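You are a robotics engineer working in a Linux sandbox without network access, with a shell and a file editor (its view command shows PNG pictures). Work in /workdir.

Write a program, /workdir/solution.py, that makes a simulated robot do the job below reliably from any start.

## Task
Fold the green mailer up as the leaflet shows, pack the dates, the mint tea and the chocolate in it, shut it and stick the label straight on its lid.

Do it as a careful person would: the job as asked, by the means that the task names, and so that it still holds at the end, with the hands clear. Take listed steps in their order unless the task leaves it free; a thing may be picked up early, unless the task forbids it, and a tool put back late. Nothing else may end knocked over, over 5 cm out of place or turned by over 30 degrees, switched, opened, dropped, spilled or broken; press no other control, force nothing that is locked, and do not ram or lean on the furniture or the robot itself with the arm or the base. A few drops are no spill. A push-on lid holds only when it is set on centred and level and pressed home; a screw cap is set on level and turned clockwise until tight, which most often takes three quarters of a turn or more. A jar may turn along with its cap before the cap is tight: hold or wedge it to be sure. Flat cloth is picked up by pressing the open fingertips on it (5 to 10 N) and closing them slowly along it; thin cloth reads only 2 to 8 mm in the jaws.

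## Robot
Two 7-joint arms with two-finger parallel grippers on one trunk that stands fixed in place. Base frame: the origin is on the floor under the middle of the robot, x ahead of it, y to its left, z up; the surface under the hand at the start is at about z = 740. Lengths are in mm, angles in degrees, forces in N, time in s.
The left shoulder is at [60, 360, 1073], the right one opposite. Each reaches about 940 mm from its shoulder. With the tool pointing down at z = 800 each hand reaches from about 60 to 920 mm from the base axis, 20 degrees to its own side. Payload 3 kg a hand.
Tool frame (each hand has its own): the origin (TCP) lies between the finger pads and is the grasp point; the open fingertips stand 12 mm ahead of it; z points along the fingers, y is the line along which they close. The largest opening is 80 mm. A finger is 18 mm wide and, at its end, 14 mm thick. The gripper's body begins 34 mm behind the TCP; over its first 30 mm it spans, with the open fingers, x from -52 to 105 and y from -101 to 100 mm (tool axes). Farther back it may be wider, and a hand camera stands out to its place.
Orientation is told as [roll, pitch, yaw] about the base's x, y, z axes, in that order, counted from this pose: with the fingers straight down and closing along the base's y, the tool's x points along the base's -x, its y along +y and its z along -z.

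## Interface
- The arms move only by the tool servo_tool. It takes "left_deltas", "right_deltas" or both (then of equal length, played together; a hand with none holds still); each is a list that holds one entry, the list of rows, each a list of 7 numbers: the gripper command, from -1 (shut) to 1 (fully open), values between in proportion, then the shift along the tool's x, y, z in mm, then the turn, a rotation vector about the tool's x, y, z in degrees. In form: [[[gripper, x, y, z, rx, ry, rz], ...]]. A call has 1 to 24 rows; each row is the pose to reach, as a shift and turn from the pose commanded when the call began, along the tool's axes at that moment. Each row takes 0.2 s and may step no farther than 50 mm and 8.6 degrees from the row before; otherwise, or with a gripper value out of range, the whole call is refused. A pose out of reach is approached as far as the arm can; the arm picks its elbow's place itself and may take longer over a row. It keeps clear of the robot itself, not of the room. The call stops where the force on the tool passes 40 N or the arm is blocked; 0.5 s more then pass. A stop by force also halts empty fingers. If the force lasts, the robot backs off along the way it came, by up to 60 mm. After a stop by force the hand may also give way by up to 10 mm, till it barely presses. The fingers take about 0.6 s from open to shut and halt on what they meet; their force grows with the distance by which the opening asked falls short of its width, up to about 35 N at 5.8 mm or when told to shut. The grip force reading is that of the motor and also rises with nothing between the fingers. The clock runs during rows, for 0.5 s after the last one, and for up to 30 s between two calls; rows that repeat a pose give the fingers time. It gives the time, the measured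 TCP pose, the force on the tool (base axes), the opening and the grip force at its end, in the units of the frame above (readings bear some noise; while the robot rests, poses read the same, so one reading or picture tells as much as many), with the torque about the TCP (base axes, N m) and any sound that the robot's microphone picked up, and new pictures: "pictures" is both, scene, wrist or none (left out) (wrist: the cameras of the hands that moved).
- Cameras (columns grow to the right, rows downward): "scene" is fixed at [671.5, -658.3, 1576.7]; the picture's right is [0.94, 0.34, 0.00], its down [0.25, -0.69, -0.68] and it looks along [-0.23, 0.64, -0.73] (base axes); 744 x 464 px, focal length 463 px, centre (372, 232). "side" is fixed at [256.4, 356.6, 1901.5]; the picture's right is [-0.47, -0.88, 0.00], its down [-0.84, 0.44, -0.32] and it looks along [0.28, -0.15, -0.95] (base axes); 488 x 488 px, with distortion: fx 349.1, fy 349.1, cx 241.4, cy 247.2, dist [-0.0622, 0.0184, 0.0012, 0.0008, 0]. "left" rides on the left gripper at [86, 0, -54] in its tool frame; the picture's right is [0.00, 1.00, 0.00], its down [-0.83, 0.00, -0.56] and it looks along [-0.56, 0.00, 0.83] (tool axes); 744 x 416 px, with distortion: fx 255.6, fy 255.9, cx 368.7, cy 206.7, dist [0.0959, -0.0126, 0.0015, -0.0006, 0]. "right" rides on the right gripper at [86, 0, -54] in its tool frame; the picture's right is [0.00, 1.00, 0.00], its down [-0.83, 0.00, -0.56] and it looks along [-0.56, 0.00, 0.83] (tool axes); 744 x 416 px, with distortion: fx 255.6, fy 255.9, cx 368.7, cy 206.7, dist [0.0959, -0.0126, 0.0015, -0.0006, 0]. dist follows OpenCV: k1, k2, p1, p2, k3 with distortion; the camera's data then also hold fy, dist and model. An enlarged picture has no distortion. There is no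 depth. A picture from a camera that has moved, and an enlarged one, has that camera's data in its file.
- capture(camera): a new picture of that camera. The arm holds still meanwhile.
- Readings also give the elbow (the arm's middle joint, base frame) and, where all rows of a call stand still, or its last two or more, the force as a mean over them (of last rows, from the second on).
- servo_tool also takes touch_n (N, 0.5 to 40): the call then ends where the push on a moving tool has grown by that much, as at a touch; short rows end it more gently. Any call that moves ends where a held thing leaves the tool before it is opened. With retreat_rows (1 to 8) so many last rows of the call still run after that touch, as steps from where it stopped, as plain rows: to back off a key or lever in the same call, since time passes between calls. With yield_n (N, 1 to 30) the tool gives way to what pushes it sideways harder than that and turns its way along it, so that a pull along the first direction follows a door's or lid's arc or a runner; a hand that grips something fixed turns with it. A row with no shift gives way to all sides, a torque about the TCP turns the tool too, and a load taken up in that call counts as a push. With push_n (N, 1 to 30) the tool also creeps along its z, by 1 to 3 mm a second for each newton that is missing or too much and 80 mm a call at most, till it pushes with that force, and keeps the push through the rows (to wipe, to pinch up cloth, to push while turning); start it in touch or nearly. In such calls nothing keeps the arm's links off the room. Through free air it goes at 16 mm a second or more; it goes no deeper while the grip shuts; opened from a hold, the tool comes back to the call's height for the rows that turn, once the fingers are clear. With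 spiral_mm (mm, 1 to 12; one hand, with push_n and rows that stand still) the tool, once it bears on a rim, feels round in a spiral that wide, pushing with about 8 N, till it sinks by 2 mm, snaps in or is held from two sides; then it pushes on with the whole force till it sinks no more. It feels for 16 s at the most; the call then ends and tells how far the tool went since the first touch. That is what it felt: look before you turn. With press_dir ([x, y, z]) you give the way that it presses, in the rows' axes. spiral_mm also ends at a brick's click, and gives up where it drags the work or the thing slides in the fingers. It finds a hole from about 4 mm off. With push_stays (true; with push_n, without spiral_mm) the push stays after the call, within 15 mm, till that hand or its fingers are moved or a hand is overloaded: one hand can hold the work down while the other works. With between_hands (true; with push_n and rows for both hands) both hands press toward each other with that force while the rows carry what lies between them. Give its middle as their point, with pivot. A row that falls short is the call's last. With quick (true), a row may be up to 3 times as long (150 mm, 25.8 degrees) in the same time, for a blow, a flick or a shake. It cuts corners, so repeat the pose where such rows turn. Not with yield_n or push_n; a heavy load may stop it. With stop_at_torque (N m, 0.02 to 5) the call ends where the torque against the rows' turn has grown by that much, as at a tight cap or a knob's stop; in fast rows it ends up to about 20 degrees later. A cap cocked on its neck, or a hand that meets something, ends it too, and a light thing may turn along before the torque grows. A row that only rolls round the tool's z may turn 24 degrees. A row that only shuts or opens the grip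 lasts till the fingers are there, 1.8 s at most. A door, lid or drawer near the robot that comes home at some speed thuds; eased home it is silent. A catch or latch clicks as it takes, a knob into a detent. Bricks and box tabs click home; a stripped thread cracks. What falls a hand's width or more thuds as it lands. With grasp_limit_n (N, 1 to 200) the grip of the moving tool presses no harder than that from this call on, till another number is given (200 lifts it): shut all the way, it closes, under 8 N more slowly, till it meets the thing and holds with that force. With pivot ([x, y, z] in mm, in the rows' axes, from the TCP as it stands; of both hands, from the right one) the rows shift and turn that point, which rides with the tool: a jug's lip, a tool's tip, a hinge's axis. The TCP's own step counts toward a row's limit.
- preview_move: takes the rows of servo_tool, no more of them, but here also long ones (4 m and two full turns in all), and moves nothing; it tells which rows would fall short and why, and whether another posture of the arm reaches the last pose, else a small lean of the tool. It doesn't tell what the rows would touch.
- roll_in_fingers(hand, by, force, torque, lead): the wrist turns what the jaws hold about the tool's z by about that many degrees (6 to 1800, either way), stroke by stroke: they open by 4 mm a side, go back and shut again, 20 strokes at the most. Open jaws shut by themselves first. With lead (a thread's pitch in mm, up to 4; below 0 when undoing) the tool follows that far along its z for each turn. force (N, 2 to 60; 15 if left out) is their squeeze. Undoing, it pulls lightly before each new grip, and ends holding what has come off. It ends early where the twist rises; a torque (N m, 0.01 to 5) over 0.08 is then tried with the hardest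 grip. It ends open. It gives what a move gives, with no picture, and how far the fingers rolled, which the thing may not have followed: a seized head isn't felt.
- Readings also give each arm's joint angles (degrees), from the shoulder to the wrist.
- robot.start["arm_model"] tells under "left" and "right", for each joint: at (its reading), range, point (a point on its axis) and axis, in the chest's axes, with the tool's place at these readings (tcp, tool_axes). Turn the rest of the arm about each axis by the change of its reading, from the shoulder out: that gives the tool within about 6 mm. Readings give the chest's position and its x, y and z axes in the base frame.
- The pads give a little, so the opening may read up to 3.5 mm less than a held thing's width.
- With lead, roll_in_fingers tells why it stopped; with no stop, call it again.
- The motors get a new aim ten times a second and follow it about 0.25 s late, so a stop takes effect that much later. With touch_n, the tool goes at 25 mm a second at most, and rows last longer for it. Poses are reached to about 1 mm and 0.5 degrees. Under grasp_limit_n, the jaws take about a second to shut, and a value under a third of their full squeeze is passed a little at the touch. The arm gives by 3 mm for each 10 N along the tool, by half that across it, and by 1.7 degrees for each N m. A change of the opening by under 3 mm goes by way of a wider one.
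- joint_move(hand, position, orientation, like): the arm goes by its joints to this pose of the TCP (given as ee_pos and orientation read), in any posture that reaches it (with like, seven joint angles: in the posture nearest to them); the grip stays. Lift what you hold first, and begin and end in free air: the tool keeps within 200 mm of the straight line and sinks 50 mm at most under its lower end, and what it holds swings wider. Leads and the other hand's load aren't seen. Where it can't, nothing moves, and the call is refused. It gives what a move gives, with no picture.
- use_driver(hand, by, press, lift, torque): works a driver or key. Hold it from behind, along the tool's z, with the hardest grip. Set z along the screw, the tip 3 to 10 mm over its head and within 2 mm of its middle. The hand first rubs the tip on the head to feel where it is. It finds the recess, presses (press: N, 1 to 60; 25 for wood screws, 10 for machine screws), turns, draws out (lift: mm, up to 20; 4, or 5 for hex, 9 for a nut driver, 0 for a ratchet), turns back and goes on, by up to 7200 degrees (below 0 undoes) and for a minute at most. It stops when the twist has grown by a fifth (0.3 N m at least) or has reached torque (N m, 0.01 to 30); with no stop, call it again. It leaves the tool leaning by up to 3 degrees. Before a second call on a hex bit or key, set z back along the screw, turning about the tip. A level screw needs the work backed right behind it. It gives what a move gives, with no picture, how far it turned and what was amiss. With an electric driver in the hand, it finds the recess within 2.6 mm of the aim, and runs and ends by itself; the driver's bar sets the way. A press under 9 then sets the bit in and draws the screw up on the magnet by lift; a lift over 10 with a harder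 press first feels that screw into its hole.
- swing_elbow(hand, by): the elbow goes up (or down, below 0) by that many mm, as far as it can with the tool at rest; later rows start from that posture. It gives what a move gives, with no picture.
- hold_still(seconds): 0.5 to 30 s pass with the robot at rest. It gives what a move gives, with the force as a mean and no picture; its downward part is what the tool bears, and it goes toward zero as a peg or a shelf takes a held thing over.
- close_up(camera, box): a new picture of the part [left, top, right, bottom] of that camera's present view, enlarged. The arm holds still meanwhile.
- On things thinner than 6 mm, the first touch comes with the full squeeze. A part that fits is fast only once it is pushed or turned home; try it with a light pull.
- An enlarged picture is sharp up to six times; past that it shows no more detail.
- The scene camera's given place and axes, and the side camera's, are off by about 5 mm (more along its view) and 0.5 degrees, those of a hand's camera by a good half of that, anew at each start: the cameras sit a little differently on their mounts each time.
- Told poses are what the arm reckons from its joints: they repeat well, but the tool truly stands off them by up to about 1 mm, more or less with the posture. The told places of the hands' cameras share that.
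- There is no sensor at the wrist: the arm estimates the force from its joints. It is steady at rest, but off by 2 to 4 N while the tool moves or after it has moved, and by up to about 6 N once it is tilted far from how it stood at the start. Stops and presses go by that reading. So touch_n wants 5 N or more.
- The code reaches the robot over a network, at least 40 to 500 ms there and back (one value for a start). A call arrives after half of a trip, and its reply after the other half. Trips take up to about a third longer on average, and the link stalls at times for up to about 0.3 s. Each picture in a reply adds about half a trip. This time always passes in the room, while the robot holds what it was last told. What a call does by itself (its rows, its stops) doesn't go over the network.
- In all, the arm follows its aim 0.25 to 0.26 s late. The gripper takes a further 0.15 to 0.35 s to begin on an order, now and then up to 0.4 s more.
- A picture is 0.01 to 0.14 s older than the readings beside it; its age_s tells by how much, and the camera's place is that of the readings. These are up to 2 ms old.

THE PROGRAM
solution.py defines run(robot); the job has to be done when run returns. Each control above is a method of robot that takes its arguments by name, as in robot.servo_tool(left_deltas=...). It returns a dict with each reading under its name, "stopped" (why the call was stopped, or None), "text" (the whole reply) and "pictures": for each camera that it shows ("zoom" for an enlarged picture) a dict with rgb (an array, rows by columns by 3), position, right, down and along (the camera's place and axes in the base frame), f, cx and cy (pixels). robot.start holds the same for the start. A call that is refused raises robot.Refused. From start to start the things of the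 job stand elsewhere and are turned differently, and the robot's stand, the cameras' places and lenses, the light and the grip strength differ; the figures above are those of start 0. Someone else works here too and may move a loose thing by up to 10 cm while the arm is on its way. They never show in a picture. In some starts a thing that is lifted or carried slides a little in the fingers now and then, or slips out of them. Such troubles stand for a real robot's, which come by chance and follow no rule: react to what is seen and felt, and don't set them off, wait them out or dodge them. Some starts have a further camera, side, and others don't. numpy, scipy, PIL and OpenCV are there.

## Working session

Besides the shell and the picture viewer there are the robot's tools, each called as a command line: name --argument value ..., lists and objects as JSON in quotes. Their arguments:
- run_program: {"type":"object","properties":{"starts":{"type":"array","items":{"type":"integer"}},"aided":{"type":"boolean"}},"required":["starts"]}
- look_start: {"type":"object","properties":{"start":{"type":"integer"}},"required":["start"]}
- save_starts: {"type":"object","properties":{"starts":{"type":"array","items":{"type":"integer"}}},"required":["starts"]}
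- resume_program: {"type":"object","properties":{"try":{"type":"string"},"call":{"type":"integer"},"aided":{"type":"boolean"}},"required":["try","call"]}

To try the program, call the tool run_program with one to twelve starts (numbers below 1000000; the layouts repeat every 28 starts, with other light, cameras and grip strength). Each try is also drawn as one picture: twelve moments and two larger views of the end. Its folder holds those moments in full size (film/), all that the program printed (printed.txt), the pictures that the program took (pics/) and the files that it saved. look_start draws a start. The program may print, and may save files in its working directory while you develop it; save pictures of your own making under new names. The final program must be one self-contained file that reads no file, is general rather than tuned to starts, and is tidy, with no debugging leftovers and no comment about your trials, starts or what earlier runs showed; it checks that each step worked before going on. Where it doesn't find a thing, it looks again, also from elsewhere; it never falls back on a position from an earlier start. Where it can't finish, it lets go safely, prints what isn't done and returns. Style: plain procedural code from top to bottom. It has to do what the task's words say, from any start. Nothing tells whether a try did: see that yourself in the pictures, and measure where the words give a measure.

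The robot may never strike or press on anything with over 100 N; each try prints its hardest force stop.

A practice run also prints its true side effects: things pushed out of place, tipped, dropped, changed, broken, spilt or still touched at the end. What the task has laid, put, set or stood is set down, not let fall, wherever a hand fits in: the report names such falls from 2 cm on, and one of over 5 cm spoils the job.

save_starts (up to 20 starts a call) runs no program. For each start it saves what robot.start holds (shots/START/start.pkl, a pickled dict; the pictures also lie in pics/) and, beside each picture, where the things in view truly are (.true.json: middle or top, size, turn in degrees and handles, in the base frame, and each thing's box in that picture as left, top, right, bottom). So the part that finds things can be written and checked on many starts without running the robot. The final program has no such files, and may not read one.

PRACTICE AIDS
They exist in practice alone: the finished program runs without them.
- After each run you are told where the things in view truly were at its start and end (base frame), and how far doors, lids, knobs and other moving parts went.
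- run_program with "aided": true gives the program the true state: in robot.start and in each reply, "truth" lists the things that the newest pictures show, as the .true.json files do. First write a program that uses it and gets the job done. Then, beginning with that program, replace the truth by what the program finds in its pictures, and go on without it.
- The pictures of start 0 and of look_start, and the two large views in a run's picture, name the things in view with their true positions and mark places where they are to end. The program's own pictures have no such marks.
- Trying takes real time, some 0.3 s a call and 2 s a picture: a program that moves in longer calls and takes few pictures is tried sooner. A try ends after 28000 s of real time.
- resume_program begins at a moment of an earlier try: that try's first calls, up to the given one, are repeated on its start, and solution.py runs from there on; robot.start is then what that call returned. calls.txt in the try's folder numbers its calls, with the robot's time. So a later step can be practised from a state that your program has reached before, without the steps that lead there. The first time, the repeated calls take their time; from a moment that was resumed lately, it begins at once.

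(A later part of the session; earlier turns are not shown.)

View /workdir/pics/a.png

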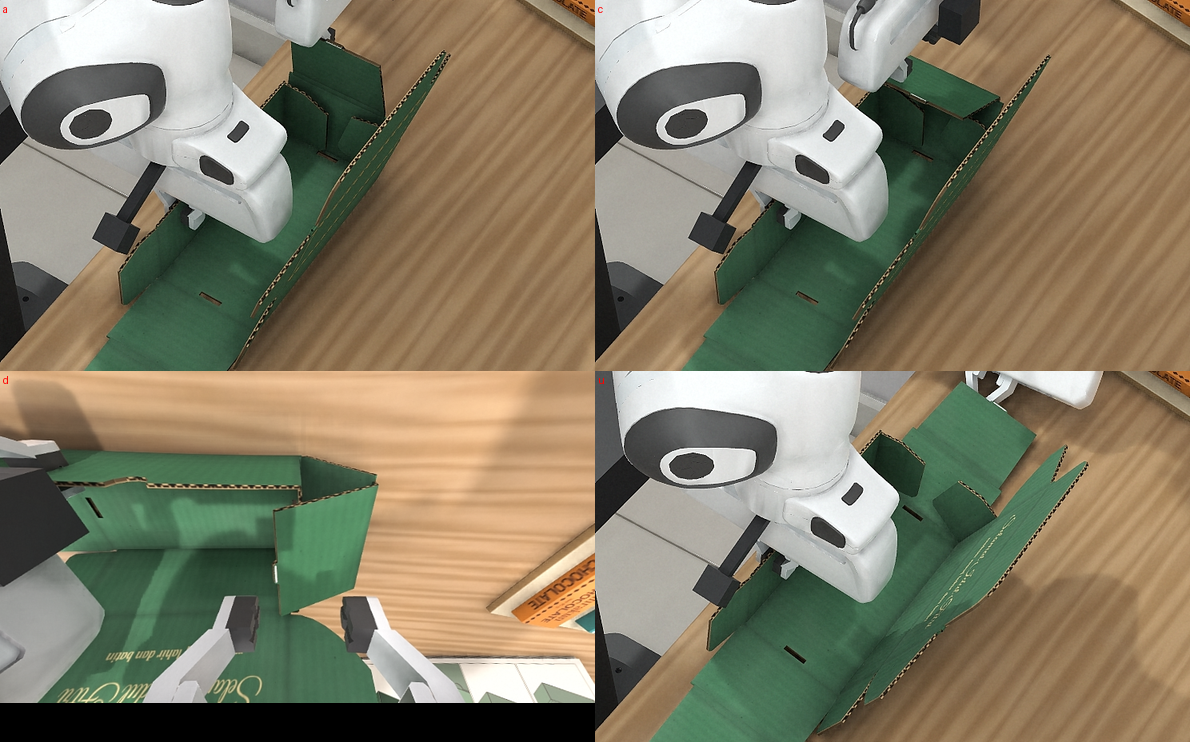

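```bash
cd /workdir && ls
```

```text
chk.py
exp
last.sh
lay.py
lib0.py
mock.py
model.py
pics
runs
shots
show.sh
solution.py
start0
summ.py
vz.py
```

```bash
cd /workdir && cat lib0.py && cat exp/ops.py && cat exp/e19.py && cat exp/e18.py && cat show.sh
```

```text
import json
import numpy as np
import cv2
from PIL import Image
from scipy.spatial.transform import Rotation as Rot

HANDS = ('left', 'right')
DOWN = np.diag([-1.0, 1.0, -1.0])
S = {}
LOG = open('log.txt', 'w', buffering=1)
def log(*a):
    print(*a, file=LOG)

def rot(axis, deg):
    return Rot.from_euler(axis, deg, degrees=True).as_matrix()

def measured(h):
    r = S['last']
    return np.array(r[h + '_ee_pos'], float), rot('xyz', r[h + '_orientation']) @ DOWN

def begin(robot):
    S.update(robot=robot, last=robot.start, aim={}, grip={}, T={}, n=0, mock=type(robot).__name__ == 'Mock')
    for h in HANDS:
        S['aim'][h] = measured(h)
        S['grip'][h] = robot.start[h + '_grip_width']
    S['o'] = np.zeros(3); S['R'] = np.eye(3)
    note(robot.start)

TR = open('trace.jsonl', 'w', buffering=1)
def note(r):
    if 'left_ee_pos' in r: print(json.dumps(dict(n=S['n'], **{k: v for k, v in r.items() if k not in ('pictures', 'arm_model', 'text', 'n')}), default=lambda a: np.asarray(a).tolist()), file=TR)
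    t = r.get('truth')
    if t is not None:
        t = t['things'] if isinstance(t, dict) else t
        S['seen'] = [x['name'] for x in t]
        for x in t: S['T'][x['name']] = x
        G = 'green mailer '; m = S['T'].get(G[:-1])
        for w, f in (('back', 1), ('front', -1)):
            if G + w + ' wall' in S['seen'] or not m: continue
            R = rot('z', m['yaw'] + 90); a = None
            for k in ('left', 'right'):
                if G + f'{k} {w} ear' in S['seen']:
                    v = R.T @ (np.array(S['T'][G + f'{k} {w} ear']['pivot']) - m['centre']); u = R.T @ S['T'][G + f'{k} {w} ear']['axis']
                    u = u * np.sign(u @ (v - [f * 51.3, v[1], 0])); a = np.degrees(np.arctan2(u[2], f * u[0]))
            if a is None and f > 0 and G + 'lid' in S['seen']:
                v = R.T @ (np.array(S['T'][G + 'lid']['pivot']) - m['centre']); a = np.degrees(np.arctan2(v[2], v[0] - 51.3))
            if a is not None: S['T'][G + w + ' wall'] = dict(now=a); S['seen'].append(G + w + ' wall')
        for k, sg in (('left', 1), ('right', -1)):
            if G + k + ' outer wall' in S['seen'] or not m: continue
            for c in (' inner wall', ' wall top'):
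                if G + k + c in S['seen']:
                    v = rot('z', m['yaw'] + 90).T @ (np.array(S['T'][G + k + c]['pivot']) - m['centre'])
                    S['T'][G + k + ' outer wall'] = dict(now=np.degrees(np.arctan2(v[2], sg * v[1] - 103))); S['seen'].append(G + k + ' outer wall')

def box_truth():
    m = S['T']['green mailer']
    c = np.array(m['centre'][:2]); yaw = m['yaw'] + 90
    return np.array([c[0], c[1], 740.0]), yaw

def frame_truth():
    S['o'], yaw = box_truth(); S['R'] = rot('z', yaw)

def P(x, y, z, yaw=0, lx=0, ly=0, g=None, at=(0, 0, 12)):
    """tool point `at` placed at work point; hand leans by lx toward +X, ly toward +Y"""
    R = S['R'] @ rot('y', lx) @ rot('x', -ly) @ rot('z', yaw) @ DOWN
    return S['o'] + S['R'] @ np.array([x, y, z], float) - R @ np.array(at, float), R, g

def tip(h, at=(0, 0, 12)):
    p, R = measured(h)
    return S['R'].T @ (p + R @ np.array(at, float) - S['o'])

def force(h):
    return S['R'].T @ np.array(S['last'][h + '_contact_force'])

def move(left=None, right=None, v=40, w=8, hold=0, **kw):
    ways = {h: (x if isinstance(x, list) else [x]) for h, x in (('left', left), ('right', right)) if x is not None}
    n = max(len(x) for x in ways.values())
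    rows = {h: [] for h in ways}
    cur = {h: S['aim'][h] + (S['grip'][h],) for h in ways}
    for i in range(n):
        nxt = {h: x[min(i, len(x) - 1)] for h, x in ways.items()}
        rv = {h: Rot.from_matrix(cur[h][1].T @ nxt[h][1]).as_rotvec() for h in ways}
        k = max(1, *[int(np.ceil(max(np.linalg.norm(nxt[h][0] - cur[h][0]) / v, np.degrees(np.linalg.norm(rv[h])) / w) - 1e-6)) for h in ways])
        steps = [j / k for j in range(1, k + 1)]
        L = max(np.linalg.norm(nxt[h][0] - cur[h][0]) for h in ways)
        if L / k > 14: steps = steps[:-1] + [1 - 0.4 / k, 1 - 0.12 / k, 1]
        for h in ways:
            g = cur[h][2] if nxt[h][2] is None else nxt[h][2]
            for s in steps:
                rows[h].append((cur[h][0] + s * (nxt[h][0] - cur[h][0]), cur[h][1] @ Rot.from_rotvec(s * rv[h]).as_matrix(), g))
            cur[h] = rows[h][-1]
    for h in ways: rows[h] += [rows[h][-1]] * hold
    total = len(rows[h])
    for a in range(0, total, 24):
        args = {}
        for h in ways:
            p0, R0 = S['aim'][h]
            args[h + '_deltas'] = [[[float(np.clip(g / 40 - 1, -1, 1))] + (R0.T @ (p - p0)).tolist() + Rot.from_matrix(R0.T @ R).as_rotvec(degrees=True).tolist() for p, R, g in rows[h][a:a + 24]]]
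        r = S['last'] = S['robot'].servo_tool(**args, **kw); S['n'] += 1
        note(r)
        extra = [l for l in r['text'].split('\n') if not l.startswith(('left_', 'right_', 'chest', 'clock', 'left joints', 'right joints', 'head pan', 'stops so far'))]
        if extra and 'as much as was asked' not in extra[0]: log('   !', S['n'], ' | '.join(extra)[:200])
        for h in ways:
            p, R, g = rows[h][a:a + 24][-1]
            S['grip'][h] = g
            S['aim'][h] = (p, R)
            if r['stopped'] or 'push_n' in kw or 'yield_n' in kw:
                S['aim'][h] = measured(h)
        if r['stopped']:
            return r['stopped']
    return None

def rel(h, dx=0, dy=0, dz=0, g=None):
    p, R = S['aim'][h]
    return p + S['R'] @ np.array([dx, dy, dz], float), R, g

def short(n):
    return ''.join(w[0] for w in n.split()[2:]).upper()

def st(tag=''):
    m = S['T'].get('green mailer'); old = S.setdefault('old', {})
    s = f"[{S['n']}] {tag} t={S['last']['clock']:.0f}"
    def new(k, x, tol):
        if k in old and np.abs(np.array(x) - old[k]).max() < tol: return False
        old[k] = np.array(x); return True
    for h in HANDS:
        if new(h, np.r_[tip(h), force(h) / 2, S['last'][h + '_grip_width']], 1.5):
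            s += f" {h[0].upper()}{np.round(tip(h), 1).tolist()} F{np.round(force(h)).astype(int).tolist()} g{S['last'][h + '_grip_width']:.0f}".replace(', ', ',')
    if m:
        c = S['R'].T @ (np.array(m['centre']) - S['o'])
        if new('box', m['centre'][:2] + [m['yaw'], m['tilt']], 0.9): s += f" box{np.round(c).astype(int).tolist()} y{m['yaw']:.0f} t{m['tilt']}".replace(', ', ',')
        s += ''.join(f" {short(n)}={S['T'][n]['now']:.0f}" for n in sorted(S['seen']) if 'now' in S['T'][n] and (n in old or abs(S['T'][n]['now']) > 1.5) and new(n, S['T'][n]['now'], 1))
    log(s)

def keep(r, k, n):
    p = r['pictures'][k]
    Image.fromarray(p['rgb']).save(n + '.png')
    json.dump({a: (np.asarray(b).tolist()) for a, b in p.items() if a != 'rgb'}, open(n + '.json', 'w'))

def snap(n, cam='scene', at=(30, 0, 60), size=260):
    if S['mock']: return
    c = S.get('cam_' + cam) if cam in ('scene', 'side') else None
    if c is None:
        c = (S['robot'].start.get('pictures') or {}).get(cam) if cam in ('scene', 'side') else None
        if c is None:
            r = S['robot'].capture(camera=cam); S['n'] += 1; note(r)
            c = r['pictures'][cam]
            if cam in HANDS: return keep(r, cam, n)
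        S['cam_' + cam] = c
    q = np.array([c['right'], c['down'], c['along']]) @ (S['o'] + S['R'] @ np.array(at, float) - c['position'])
    u, v, d = c['cx'] + c['f'] * q[0] / q[2], c['cy'] + c['f'] * q[1] / q[2], c['f'] * size / q[2]
    hh, ww = c['rgb'].shape[:2]
    r = S['robot'].close_up(camera=cam, box=[int(max(0, u - d)), int(max(0, v - d * hh / ww)), int(min(ww, u + d)), int(min(hh, v + d * hh / ww))]); S['n'] += 1
    note(r); keep(r, 'zoom', n)

def touch(h, dx=0, dy=0, dz=-12, n=6, v=2):
    return move(**{h: rel(h, dx, dy, dz)}, v=v, touch_n=n)

def ang(n):
    if S['mock']: return 90
    if 'green mailer ' + n not in S['seen']:
        for cam in ('right', 'left', 'scene'):
            r = S['robot'].capture(camera=cam); S['n'] += 1; note(r)
            if 'green mailer ' + n in S['seen']: break
    return S['T']['green mailer ' + n]['now']
def cs(a):
    return np.cos(np.radians(a)), np.sin(np.radians(a))

def press(h, x, y, f=22, **kw):
    lift = 9 + 0.3 * abs(kw.get('ly', 0))
    move(**{h: P(x, y, lift, **kw)}); touch(h)
    z = tip(h)[2]
    move(**{h: rel(h)}, hold=5, push_n=f, push_stays=True)
    return z

SIDE = {'left': 1, 'right': -1}
def both(f, **kw):
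    return move(left=f('left', 1), right=f('right', -1), **kw)
def chain(a, phi, d):
    p = np.array([103, 1.5]) + 73 * np.array(cs(a)) + 7 * np.array(cs(a + phi / 2))
    c, s = cs(a + phi)
    return p + d * np.array([c, s]) + 1.5 * np.array([s, -c])
def allang():
    if S['mock']: return
    for cam in ('scene', 'left', 'right'):
        r = S['robot'].capture(camera=cam); S['n'] += 1; note(r)
    log('   all:', ' '.join(f"{short(n)}={t['now']:.0f}" for n, t in sorted(S['T'].items()) if 'now' in t))

def Hm(R=np.eye(3), p=(0, 0, 0)):
    T = np.eye(4); T[:3, :3] = R; T[:3, 3] = p; return T
def hinge(x, y, ax, a):
    p = np.array([x, y, 1.5]); R = Rot.from_rotvec(np.array([ax[0], ax[1], 0.]) * np.radians(a)).as_matrix()
    return Hm(R, p - R @ p)
def on(T, p, z, x, g=None, at=(0, 0, 12)):
    """tool pose: point `at` at flat point p of panel T; fingers along z, camera toward x"""
    z = np.array(z, float); z /= np.linalg.norm(z); x = np.array(x, float); x = x - z * (x @ z); x /= np.linalg.norm(x)
    R = S['R'] @ T[:3, :3] @ np.array([x, np.cross(z, x), z]).T
    return S['o'] + S['R'] @ (T[:3, :3] @ np.array(p, float) + T[:3, 3]) - R @ np.array(at, float), R, g
def EAR(f, s, w, e, r, h, lean, g=None, back=0):
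    T = hinge(f * 51.3, 0, (0, -f), w) @ hinge(0, s * 100, (s, 0), e)
    c, n = cs(lean)
    return on(T, (f * (51.3 + h), s * (100 + r), 1.5), (-f * c, -s * n, 0), (0, s, 0), g, (0, 0, 12 + back))
def nm(s): return 'left' if s>0 else 'right'
def wall_name(f): return 'front wall' if f<0 else 'back wall'
def hold(h,x,y,f=26,**kw):
    move(**{h:[P(x,y,60,**kw),P(x,y,12,**kw)]}); touch(h)
    R=S['aim'][h][1]
    move(**{h:rel(h)},hold=5,push_n=f,push_stays=True,press_dir=(R.T@[0,0,-1.]).tolist()); st('hold')
def holdA(s,y=125):
    frame_truth(); h=nm(s)
    move(**{h:[rel(h,dz=max(0,110-tip(h)[2])),P(-22,s*230,130,0,lx=12,g=80),P(-22,s*y,70,0,lx=12)]}); hold(h,-22,s*y,lx=12)
def holdB(s):
    h=nm(s); move(**{h:[rel(h,dz=30),rel(h,dz=100,dy=s*260-tip(h)[1])]}); frame_truth()
    move(**{h:[P(0,s*260,110,-s*90,ly=s*8,g=72)]}); hold(h,0,s*210,28,yaw=-s*90,ly=s*8)
def bear(h,f):
    move(**{h:rel(h)},hold=5,push_n=f,push_stays=True,press_dir=(S['aim'][h][1].T@[0,0,-1.]).tolist())
def Pin(s,dz=0,lx=0,g=0,x=-51.3): return P(x,s*60,52+dz,-s*90,lx=lx,g=g)
def holdP(s):
    h=nm(s); move(**{h:rel(h,dz=max(0,110-tip(h)[2]))}); frame_truth()
    move(**{h:[Pin(s,55,-3,50,-60),Pin(s,0,-3,50,-58)]},v=13); move(**{h:Pin(s)},hold=3); bear(h,18); st('pinch')
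def dwell(t):
    if not S['mock']: S['last']=S['robot'].hold_still(seconds=t); S['n']+=1; note(S['last'])
def drag(h,x,y,yaw,X=30,Y=0):
    frame_truth(); move(**{h:[P(X,Y,60,g=80),P(X,Y,10)]}); touch(h)
    S['o']=np.array([x,y,740.]); S['R']=rot('z',yaw); z=tip(h)[2]; move(**{h:rel(h)},hold=2,push_n=14)
    move(**{h:P(X,Y,z)},v=3,w=1.5,push_n=14); st('drag'); move(**{h:rel(h,dz=60)}); st('dragged')
def wall_pose(f,s,a,r,Y,lx=0,ly=0,dyaw=0,z=0.7):
    c,n=cs(a)
    return P(f*(51.3+r*c+1.5*n),s*Y,z+r*n,-s*(90-dyaw),lx=lx,ly=s*ly,g=0,at=(0,-s*f*15,12))
def raise_wall(f,s):
    h=nm(s); L,Y,dy=(73,45,0) if f<0 else (154,126,19)
    for pre in ((11,13,15) if f<0 else (6,8,10)):
        frame_truth(); r=L-pre
        W=lambda a,r,z=0.7:wall_pose(f,s,a,r,Y,-2*f,0,dy,z)
        p=W(0,L+5); move(**{h:[(p[0]+[0,0,z],)+p[1:] for z in (120,10)]})
        move(**{h:[W(0,L+4),W(0,r,-0.3)]},v=2); st('pre')
        move(**{h:[W(a,r) for a in (3,6,10,20,30,40,50)]},v=8); dwell(2); st('50')
        move(**{h:[W(40,r+pre/2),W(30,L),W(20,L+2),W(20,L+15)]},v=10); st('rest')
        if ang(wall_name(f))>12: return True
        move(**{h:rel(h,dz=50)})
def over_wall(f,s):
    h=nm(s); L,Y=(73,-35) if f<0 else (238.7,-20)
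    frame_truth(); a0=ang(wall_name(f)) if not S['mock'] else 24
    def E(a,out,z): return P(f*(51.3+(L-1)*cs(a)[0]+out),s*Y,(L-1)*cs(a)[1]+z,-s*90,g=0,at=(0,-s*f*15,12))
    W=lambda a,r,lx=0:wall_pose(f,s,a,r,Y,lx)
    move(**{h:[E(a0,12,50),E(a0,12,-14)]})
    aa=list(np.arange(a0,85,10))
    way=[W(a,L-18) for a in (90,100,110,120,128)] if f<0 else [W(90,220),W(100,220,8),W(110,220,16),W(120,220,24),W(130,215,30),W(130,140,30),W(130,80,30),W(130,58,28)]
    move(**{h:[E(a,-4 if a<60 else 0,-15) for a in aa]+way},v=6 if f<0 else 13); st('130')
    frame_truth(); lx=0 if f<0 else 22
    move(**{h:[W(a,56,lx) for a in (135,140,145,150)]},v=3); st('over')
    dwell(8); st('waited')
    if f<0: move(**{h:[W(a,L-18) for a in (140,130,120,110,100,90)]+[E(80,0,-15),E(72,5,-15)]},v=13.5)
    else: move(**{h:[W(135,58,28),W(130,80,30),W(125,150,34),W(120,215,28),W(110,220,16),W(100,220,8),W(90,220),E(80,0,-15),E(72,5,-15)]},v=13.5)
    st('rest'); move(**{h:rel(h,dz=40)})
def ears(s):
    h=nm(s); frame_truth()
    def Q(x,y,g,z=11.3): return P(x,s*y,z,s*90,ly=s*52,g=g)
    move(**{h:[P(0,s*230,110,0,ly=s*15,g=80),Q(-28,200,80,60),Q(-28,165,80,20)]})
    for f in (-1,1):
        move(**{h:[Q(f*28,158,80),Q(f*28,141,80)]},v=8)
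        move(**{h:[Q(f*28,y,g) for y,g in ((141,70),(141,60),(140,50),(139,42),(138,34),(136,26),(134,18),(131,10))]+[Q(f*24,126,10),Q(f*20,123,10)]},hold=5); st('bent')
        move(**{h:[Q(f*20,158,10),Q(f*10,158,10 if f<0 else 80)]},v=10); st('rest')
    move(**{h:[Q(0,158,80),Q(0,132,80)]},v=10)
    move(**{h:[Q(0,y,g) for y,g in ((130,70),(128,60),(125,50),(121,40),(116,30),(106,30))]},v=4); st('90')
    move(**{h:Q(0,83,30)},v=4); dwell(5); st('over'); snap('e',h)
    move(**{h:[Q(0,160,30),Q(0,220,30,80)]},v=15); st('rest'); allang()
def roll(s):
    h=nm(s); frame_truth()
    def F(u,z,ly=-2,g=80): return P(-18,s*u,z,0,ly=s*ly,g=g,at=(0,-s*55,12))
    k=nm(-s)
    def A(a,r,z=0): return P(-30,s*(103+r*cs(a)[0]+1.5*cs(a)[1]),z+r*cs(a)[1],s*90,ly=s*52,g=0,at=(6.5,0,12))
    move(**{k:Pin(-s,30,8)},v=8); st('lifted')
    move(**{h:[A(0,175,60),A(0,160,22),A(0,156,15),A(0,140,15)]},v=10); st('under'); snap('u')
    move(**{k:Pin(-s,0),h:A(14,140)},v=6); bear(k,18); st('down')
    for aa in ((20,30,40),(50,60,70,78)):
        move(**{h:[A(a,140-a/10) for a in aa]},v=10); st(f'{aa[-1]}')
    dwell(2)
    move(**{h:[A(a,135) for a in (60,50,40,30)]+[A(30,175)]},v=13); st('rest')
    move(**{h:[rel(h,dz=70),P(-18,s*300,160,0,g=80)]}); frame_truth()
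    a0=ang(h+' outer wall') if not S['mock'] else 28
    def E(a,out,z): return F(103+149*cs(a)[0]+out,149*cs(a)[1]+z)
    move(**{h:[E(a0,12,40),E(a0,12,-18)]})
    move(**{h:[E(a,-3 if a<60 else 0,-19) for a in np.arange(a0,85,10)]+[F(104.5,130)]},v=8); st('90'); allang(); snap('a')
    move(**{h:[F(*chain(91,p,50),0) for p in range(15,110,15)]},v=5); st('phi')
    def G(z,g,u=100,l=0): return P(-12,s*u,z,0,ly=s*l,g=g)
    for z,g in ((55,78),(45,66),(38,50),(34,35),(34,20),(34,11),(30,11),(27,11),(27,0)):
        move(**{h:G(z,g)},v=4,hold=2); st(f'z{z} g{g}')
    move(**{h:G(34,40)},hold=3); st('open')
    move(**{h:G(130,40)},v=15); st('up'); allang(); snap('c'); snap('d',h)
def run(robot):
    begin(robot); frame_truth(); s=1; h=nm(s); k=nm(-s)
    move(**{k:[rel(k,dz=30),rel(k,dz=100,dy=-s*130),P(-60,-s*220,130,s*90,g=50)]})
    holdP(-s)
    roll(s)
def run(robot):
    begin(robot); frame_truth(); s=1; h=nm(s); k=nm(-s)
    move(**{k:P(0,-s*100,200,0,g=80),h:P(150,s*300,200,-s*90,g=0)},v=50,w=8.5)
    drag(k,455,85,0)
    holdA(-s)
    if not raise_wall(1,s): return
    move(**{h:[rel(h,dz=100,dy=s*60),P(-110,s*60,150,-s*90)]})
    if not raise_wall(-1,s): return
    move(**{h:rel(h,dz=70)})
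    holdB(-s)
    over_wall(-1,s)
    move(**{h:[P(-50,0,160,-s*90),P(250,0,170,-s*90)]})
    over_wall(1,s)
    move(**{h:[P(100,s*270,270,-s*90),P(-30,s*230,150,0,g=80)]}); allang()
    ear(-1,s); ear(1,s); allang()
    move(**{k:[rel(k,dz=130),P(-22,-s*230,130,0,lx=12,g=80)]})
    holdA(-s)
    roll(s)
#!/bin/bash
# usage: show.sh [scale cols names...] : log of last run + contact sheet pics/a.png
cd /workdir; R=$(./last.sh); date +%T; echo $R; cat $R/log.txt
python3 - "$R" "$@" <<'P'
import sys,glob,os
from vz import *
R=sys.argv[1]; sc=float(sys.argv[2]) if len(sys.argv)>2 else 0.6; c=int(sys.argv[3]) if len(sys.argv)>3 else 3
fs=[f'{R}/{n}.png' for n in sys.argv[4:]] or sorted(f for f in glob.glob(R+'/*.png') if 'film' not in f)
if fs: sheet(fs,'pics/a.png',min(c,len(fs)),sc)
P
```

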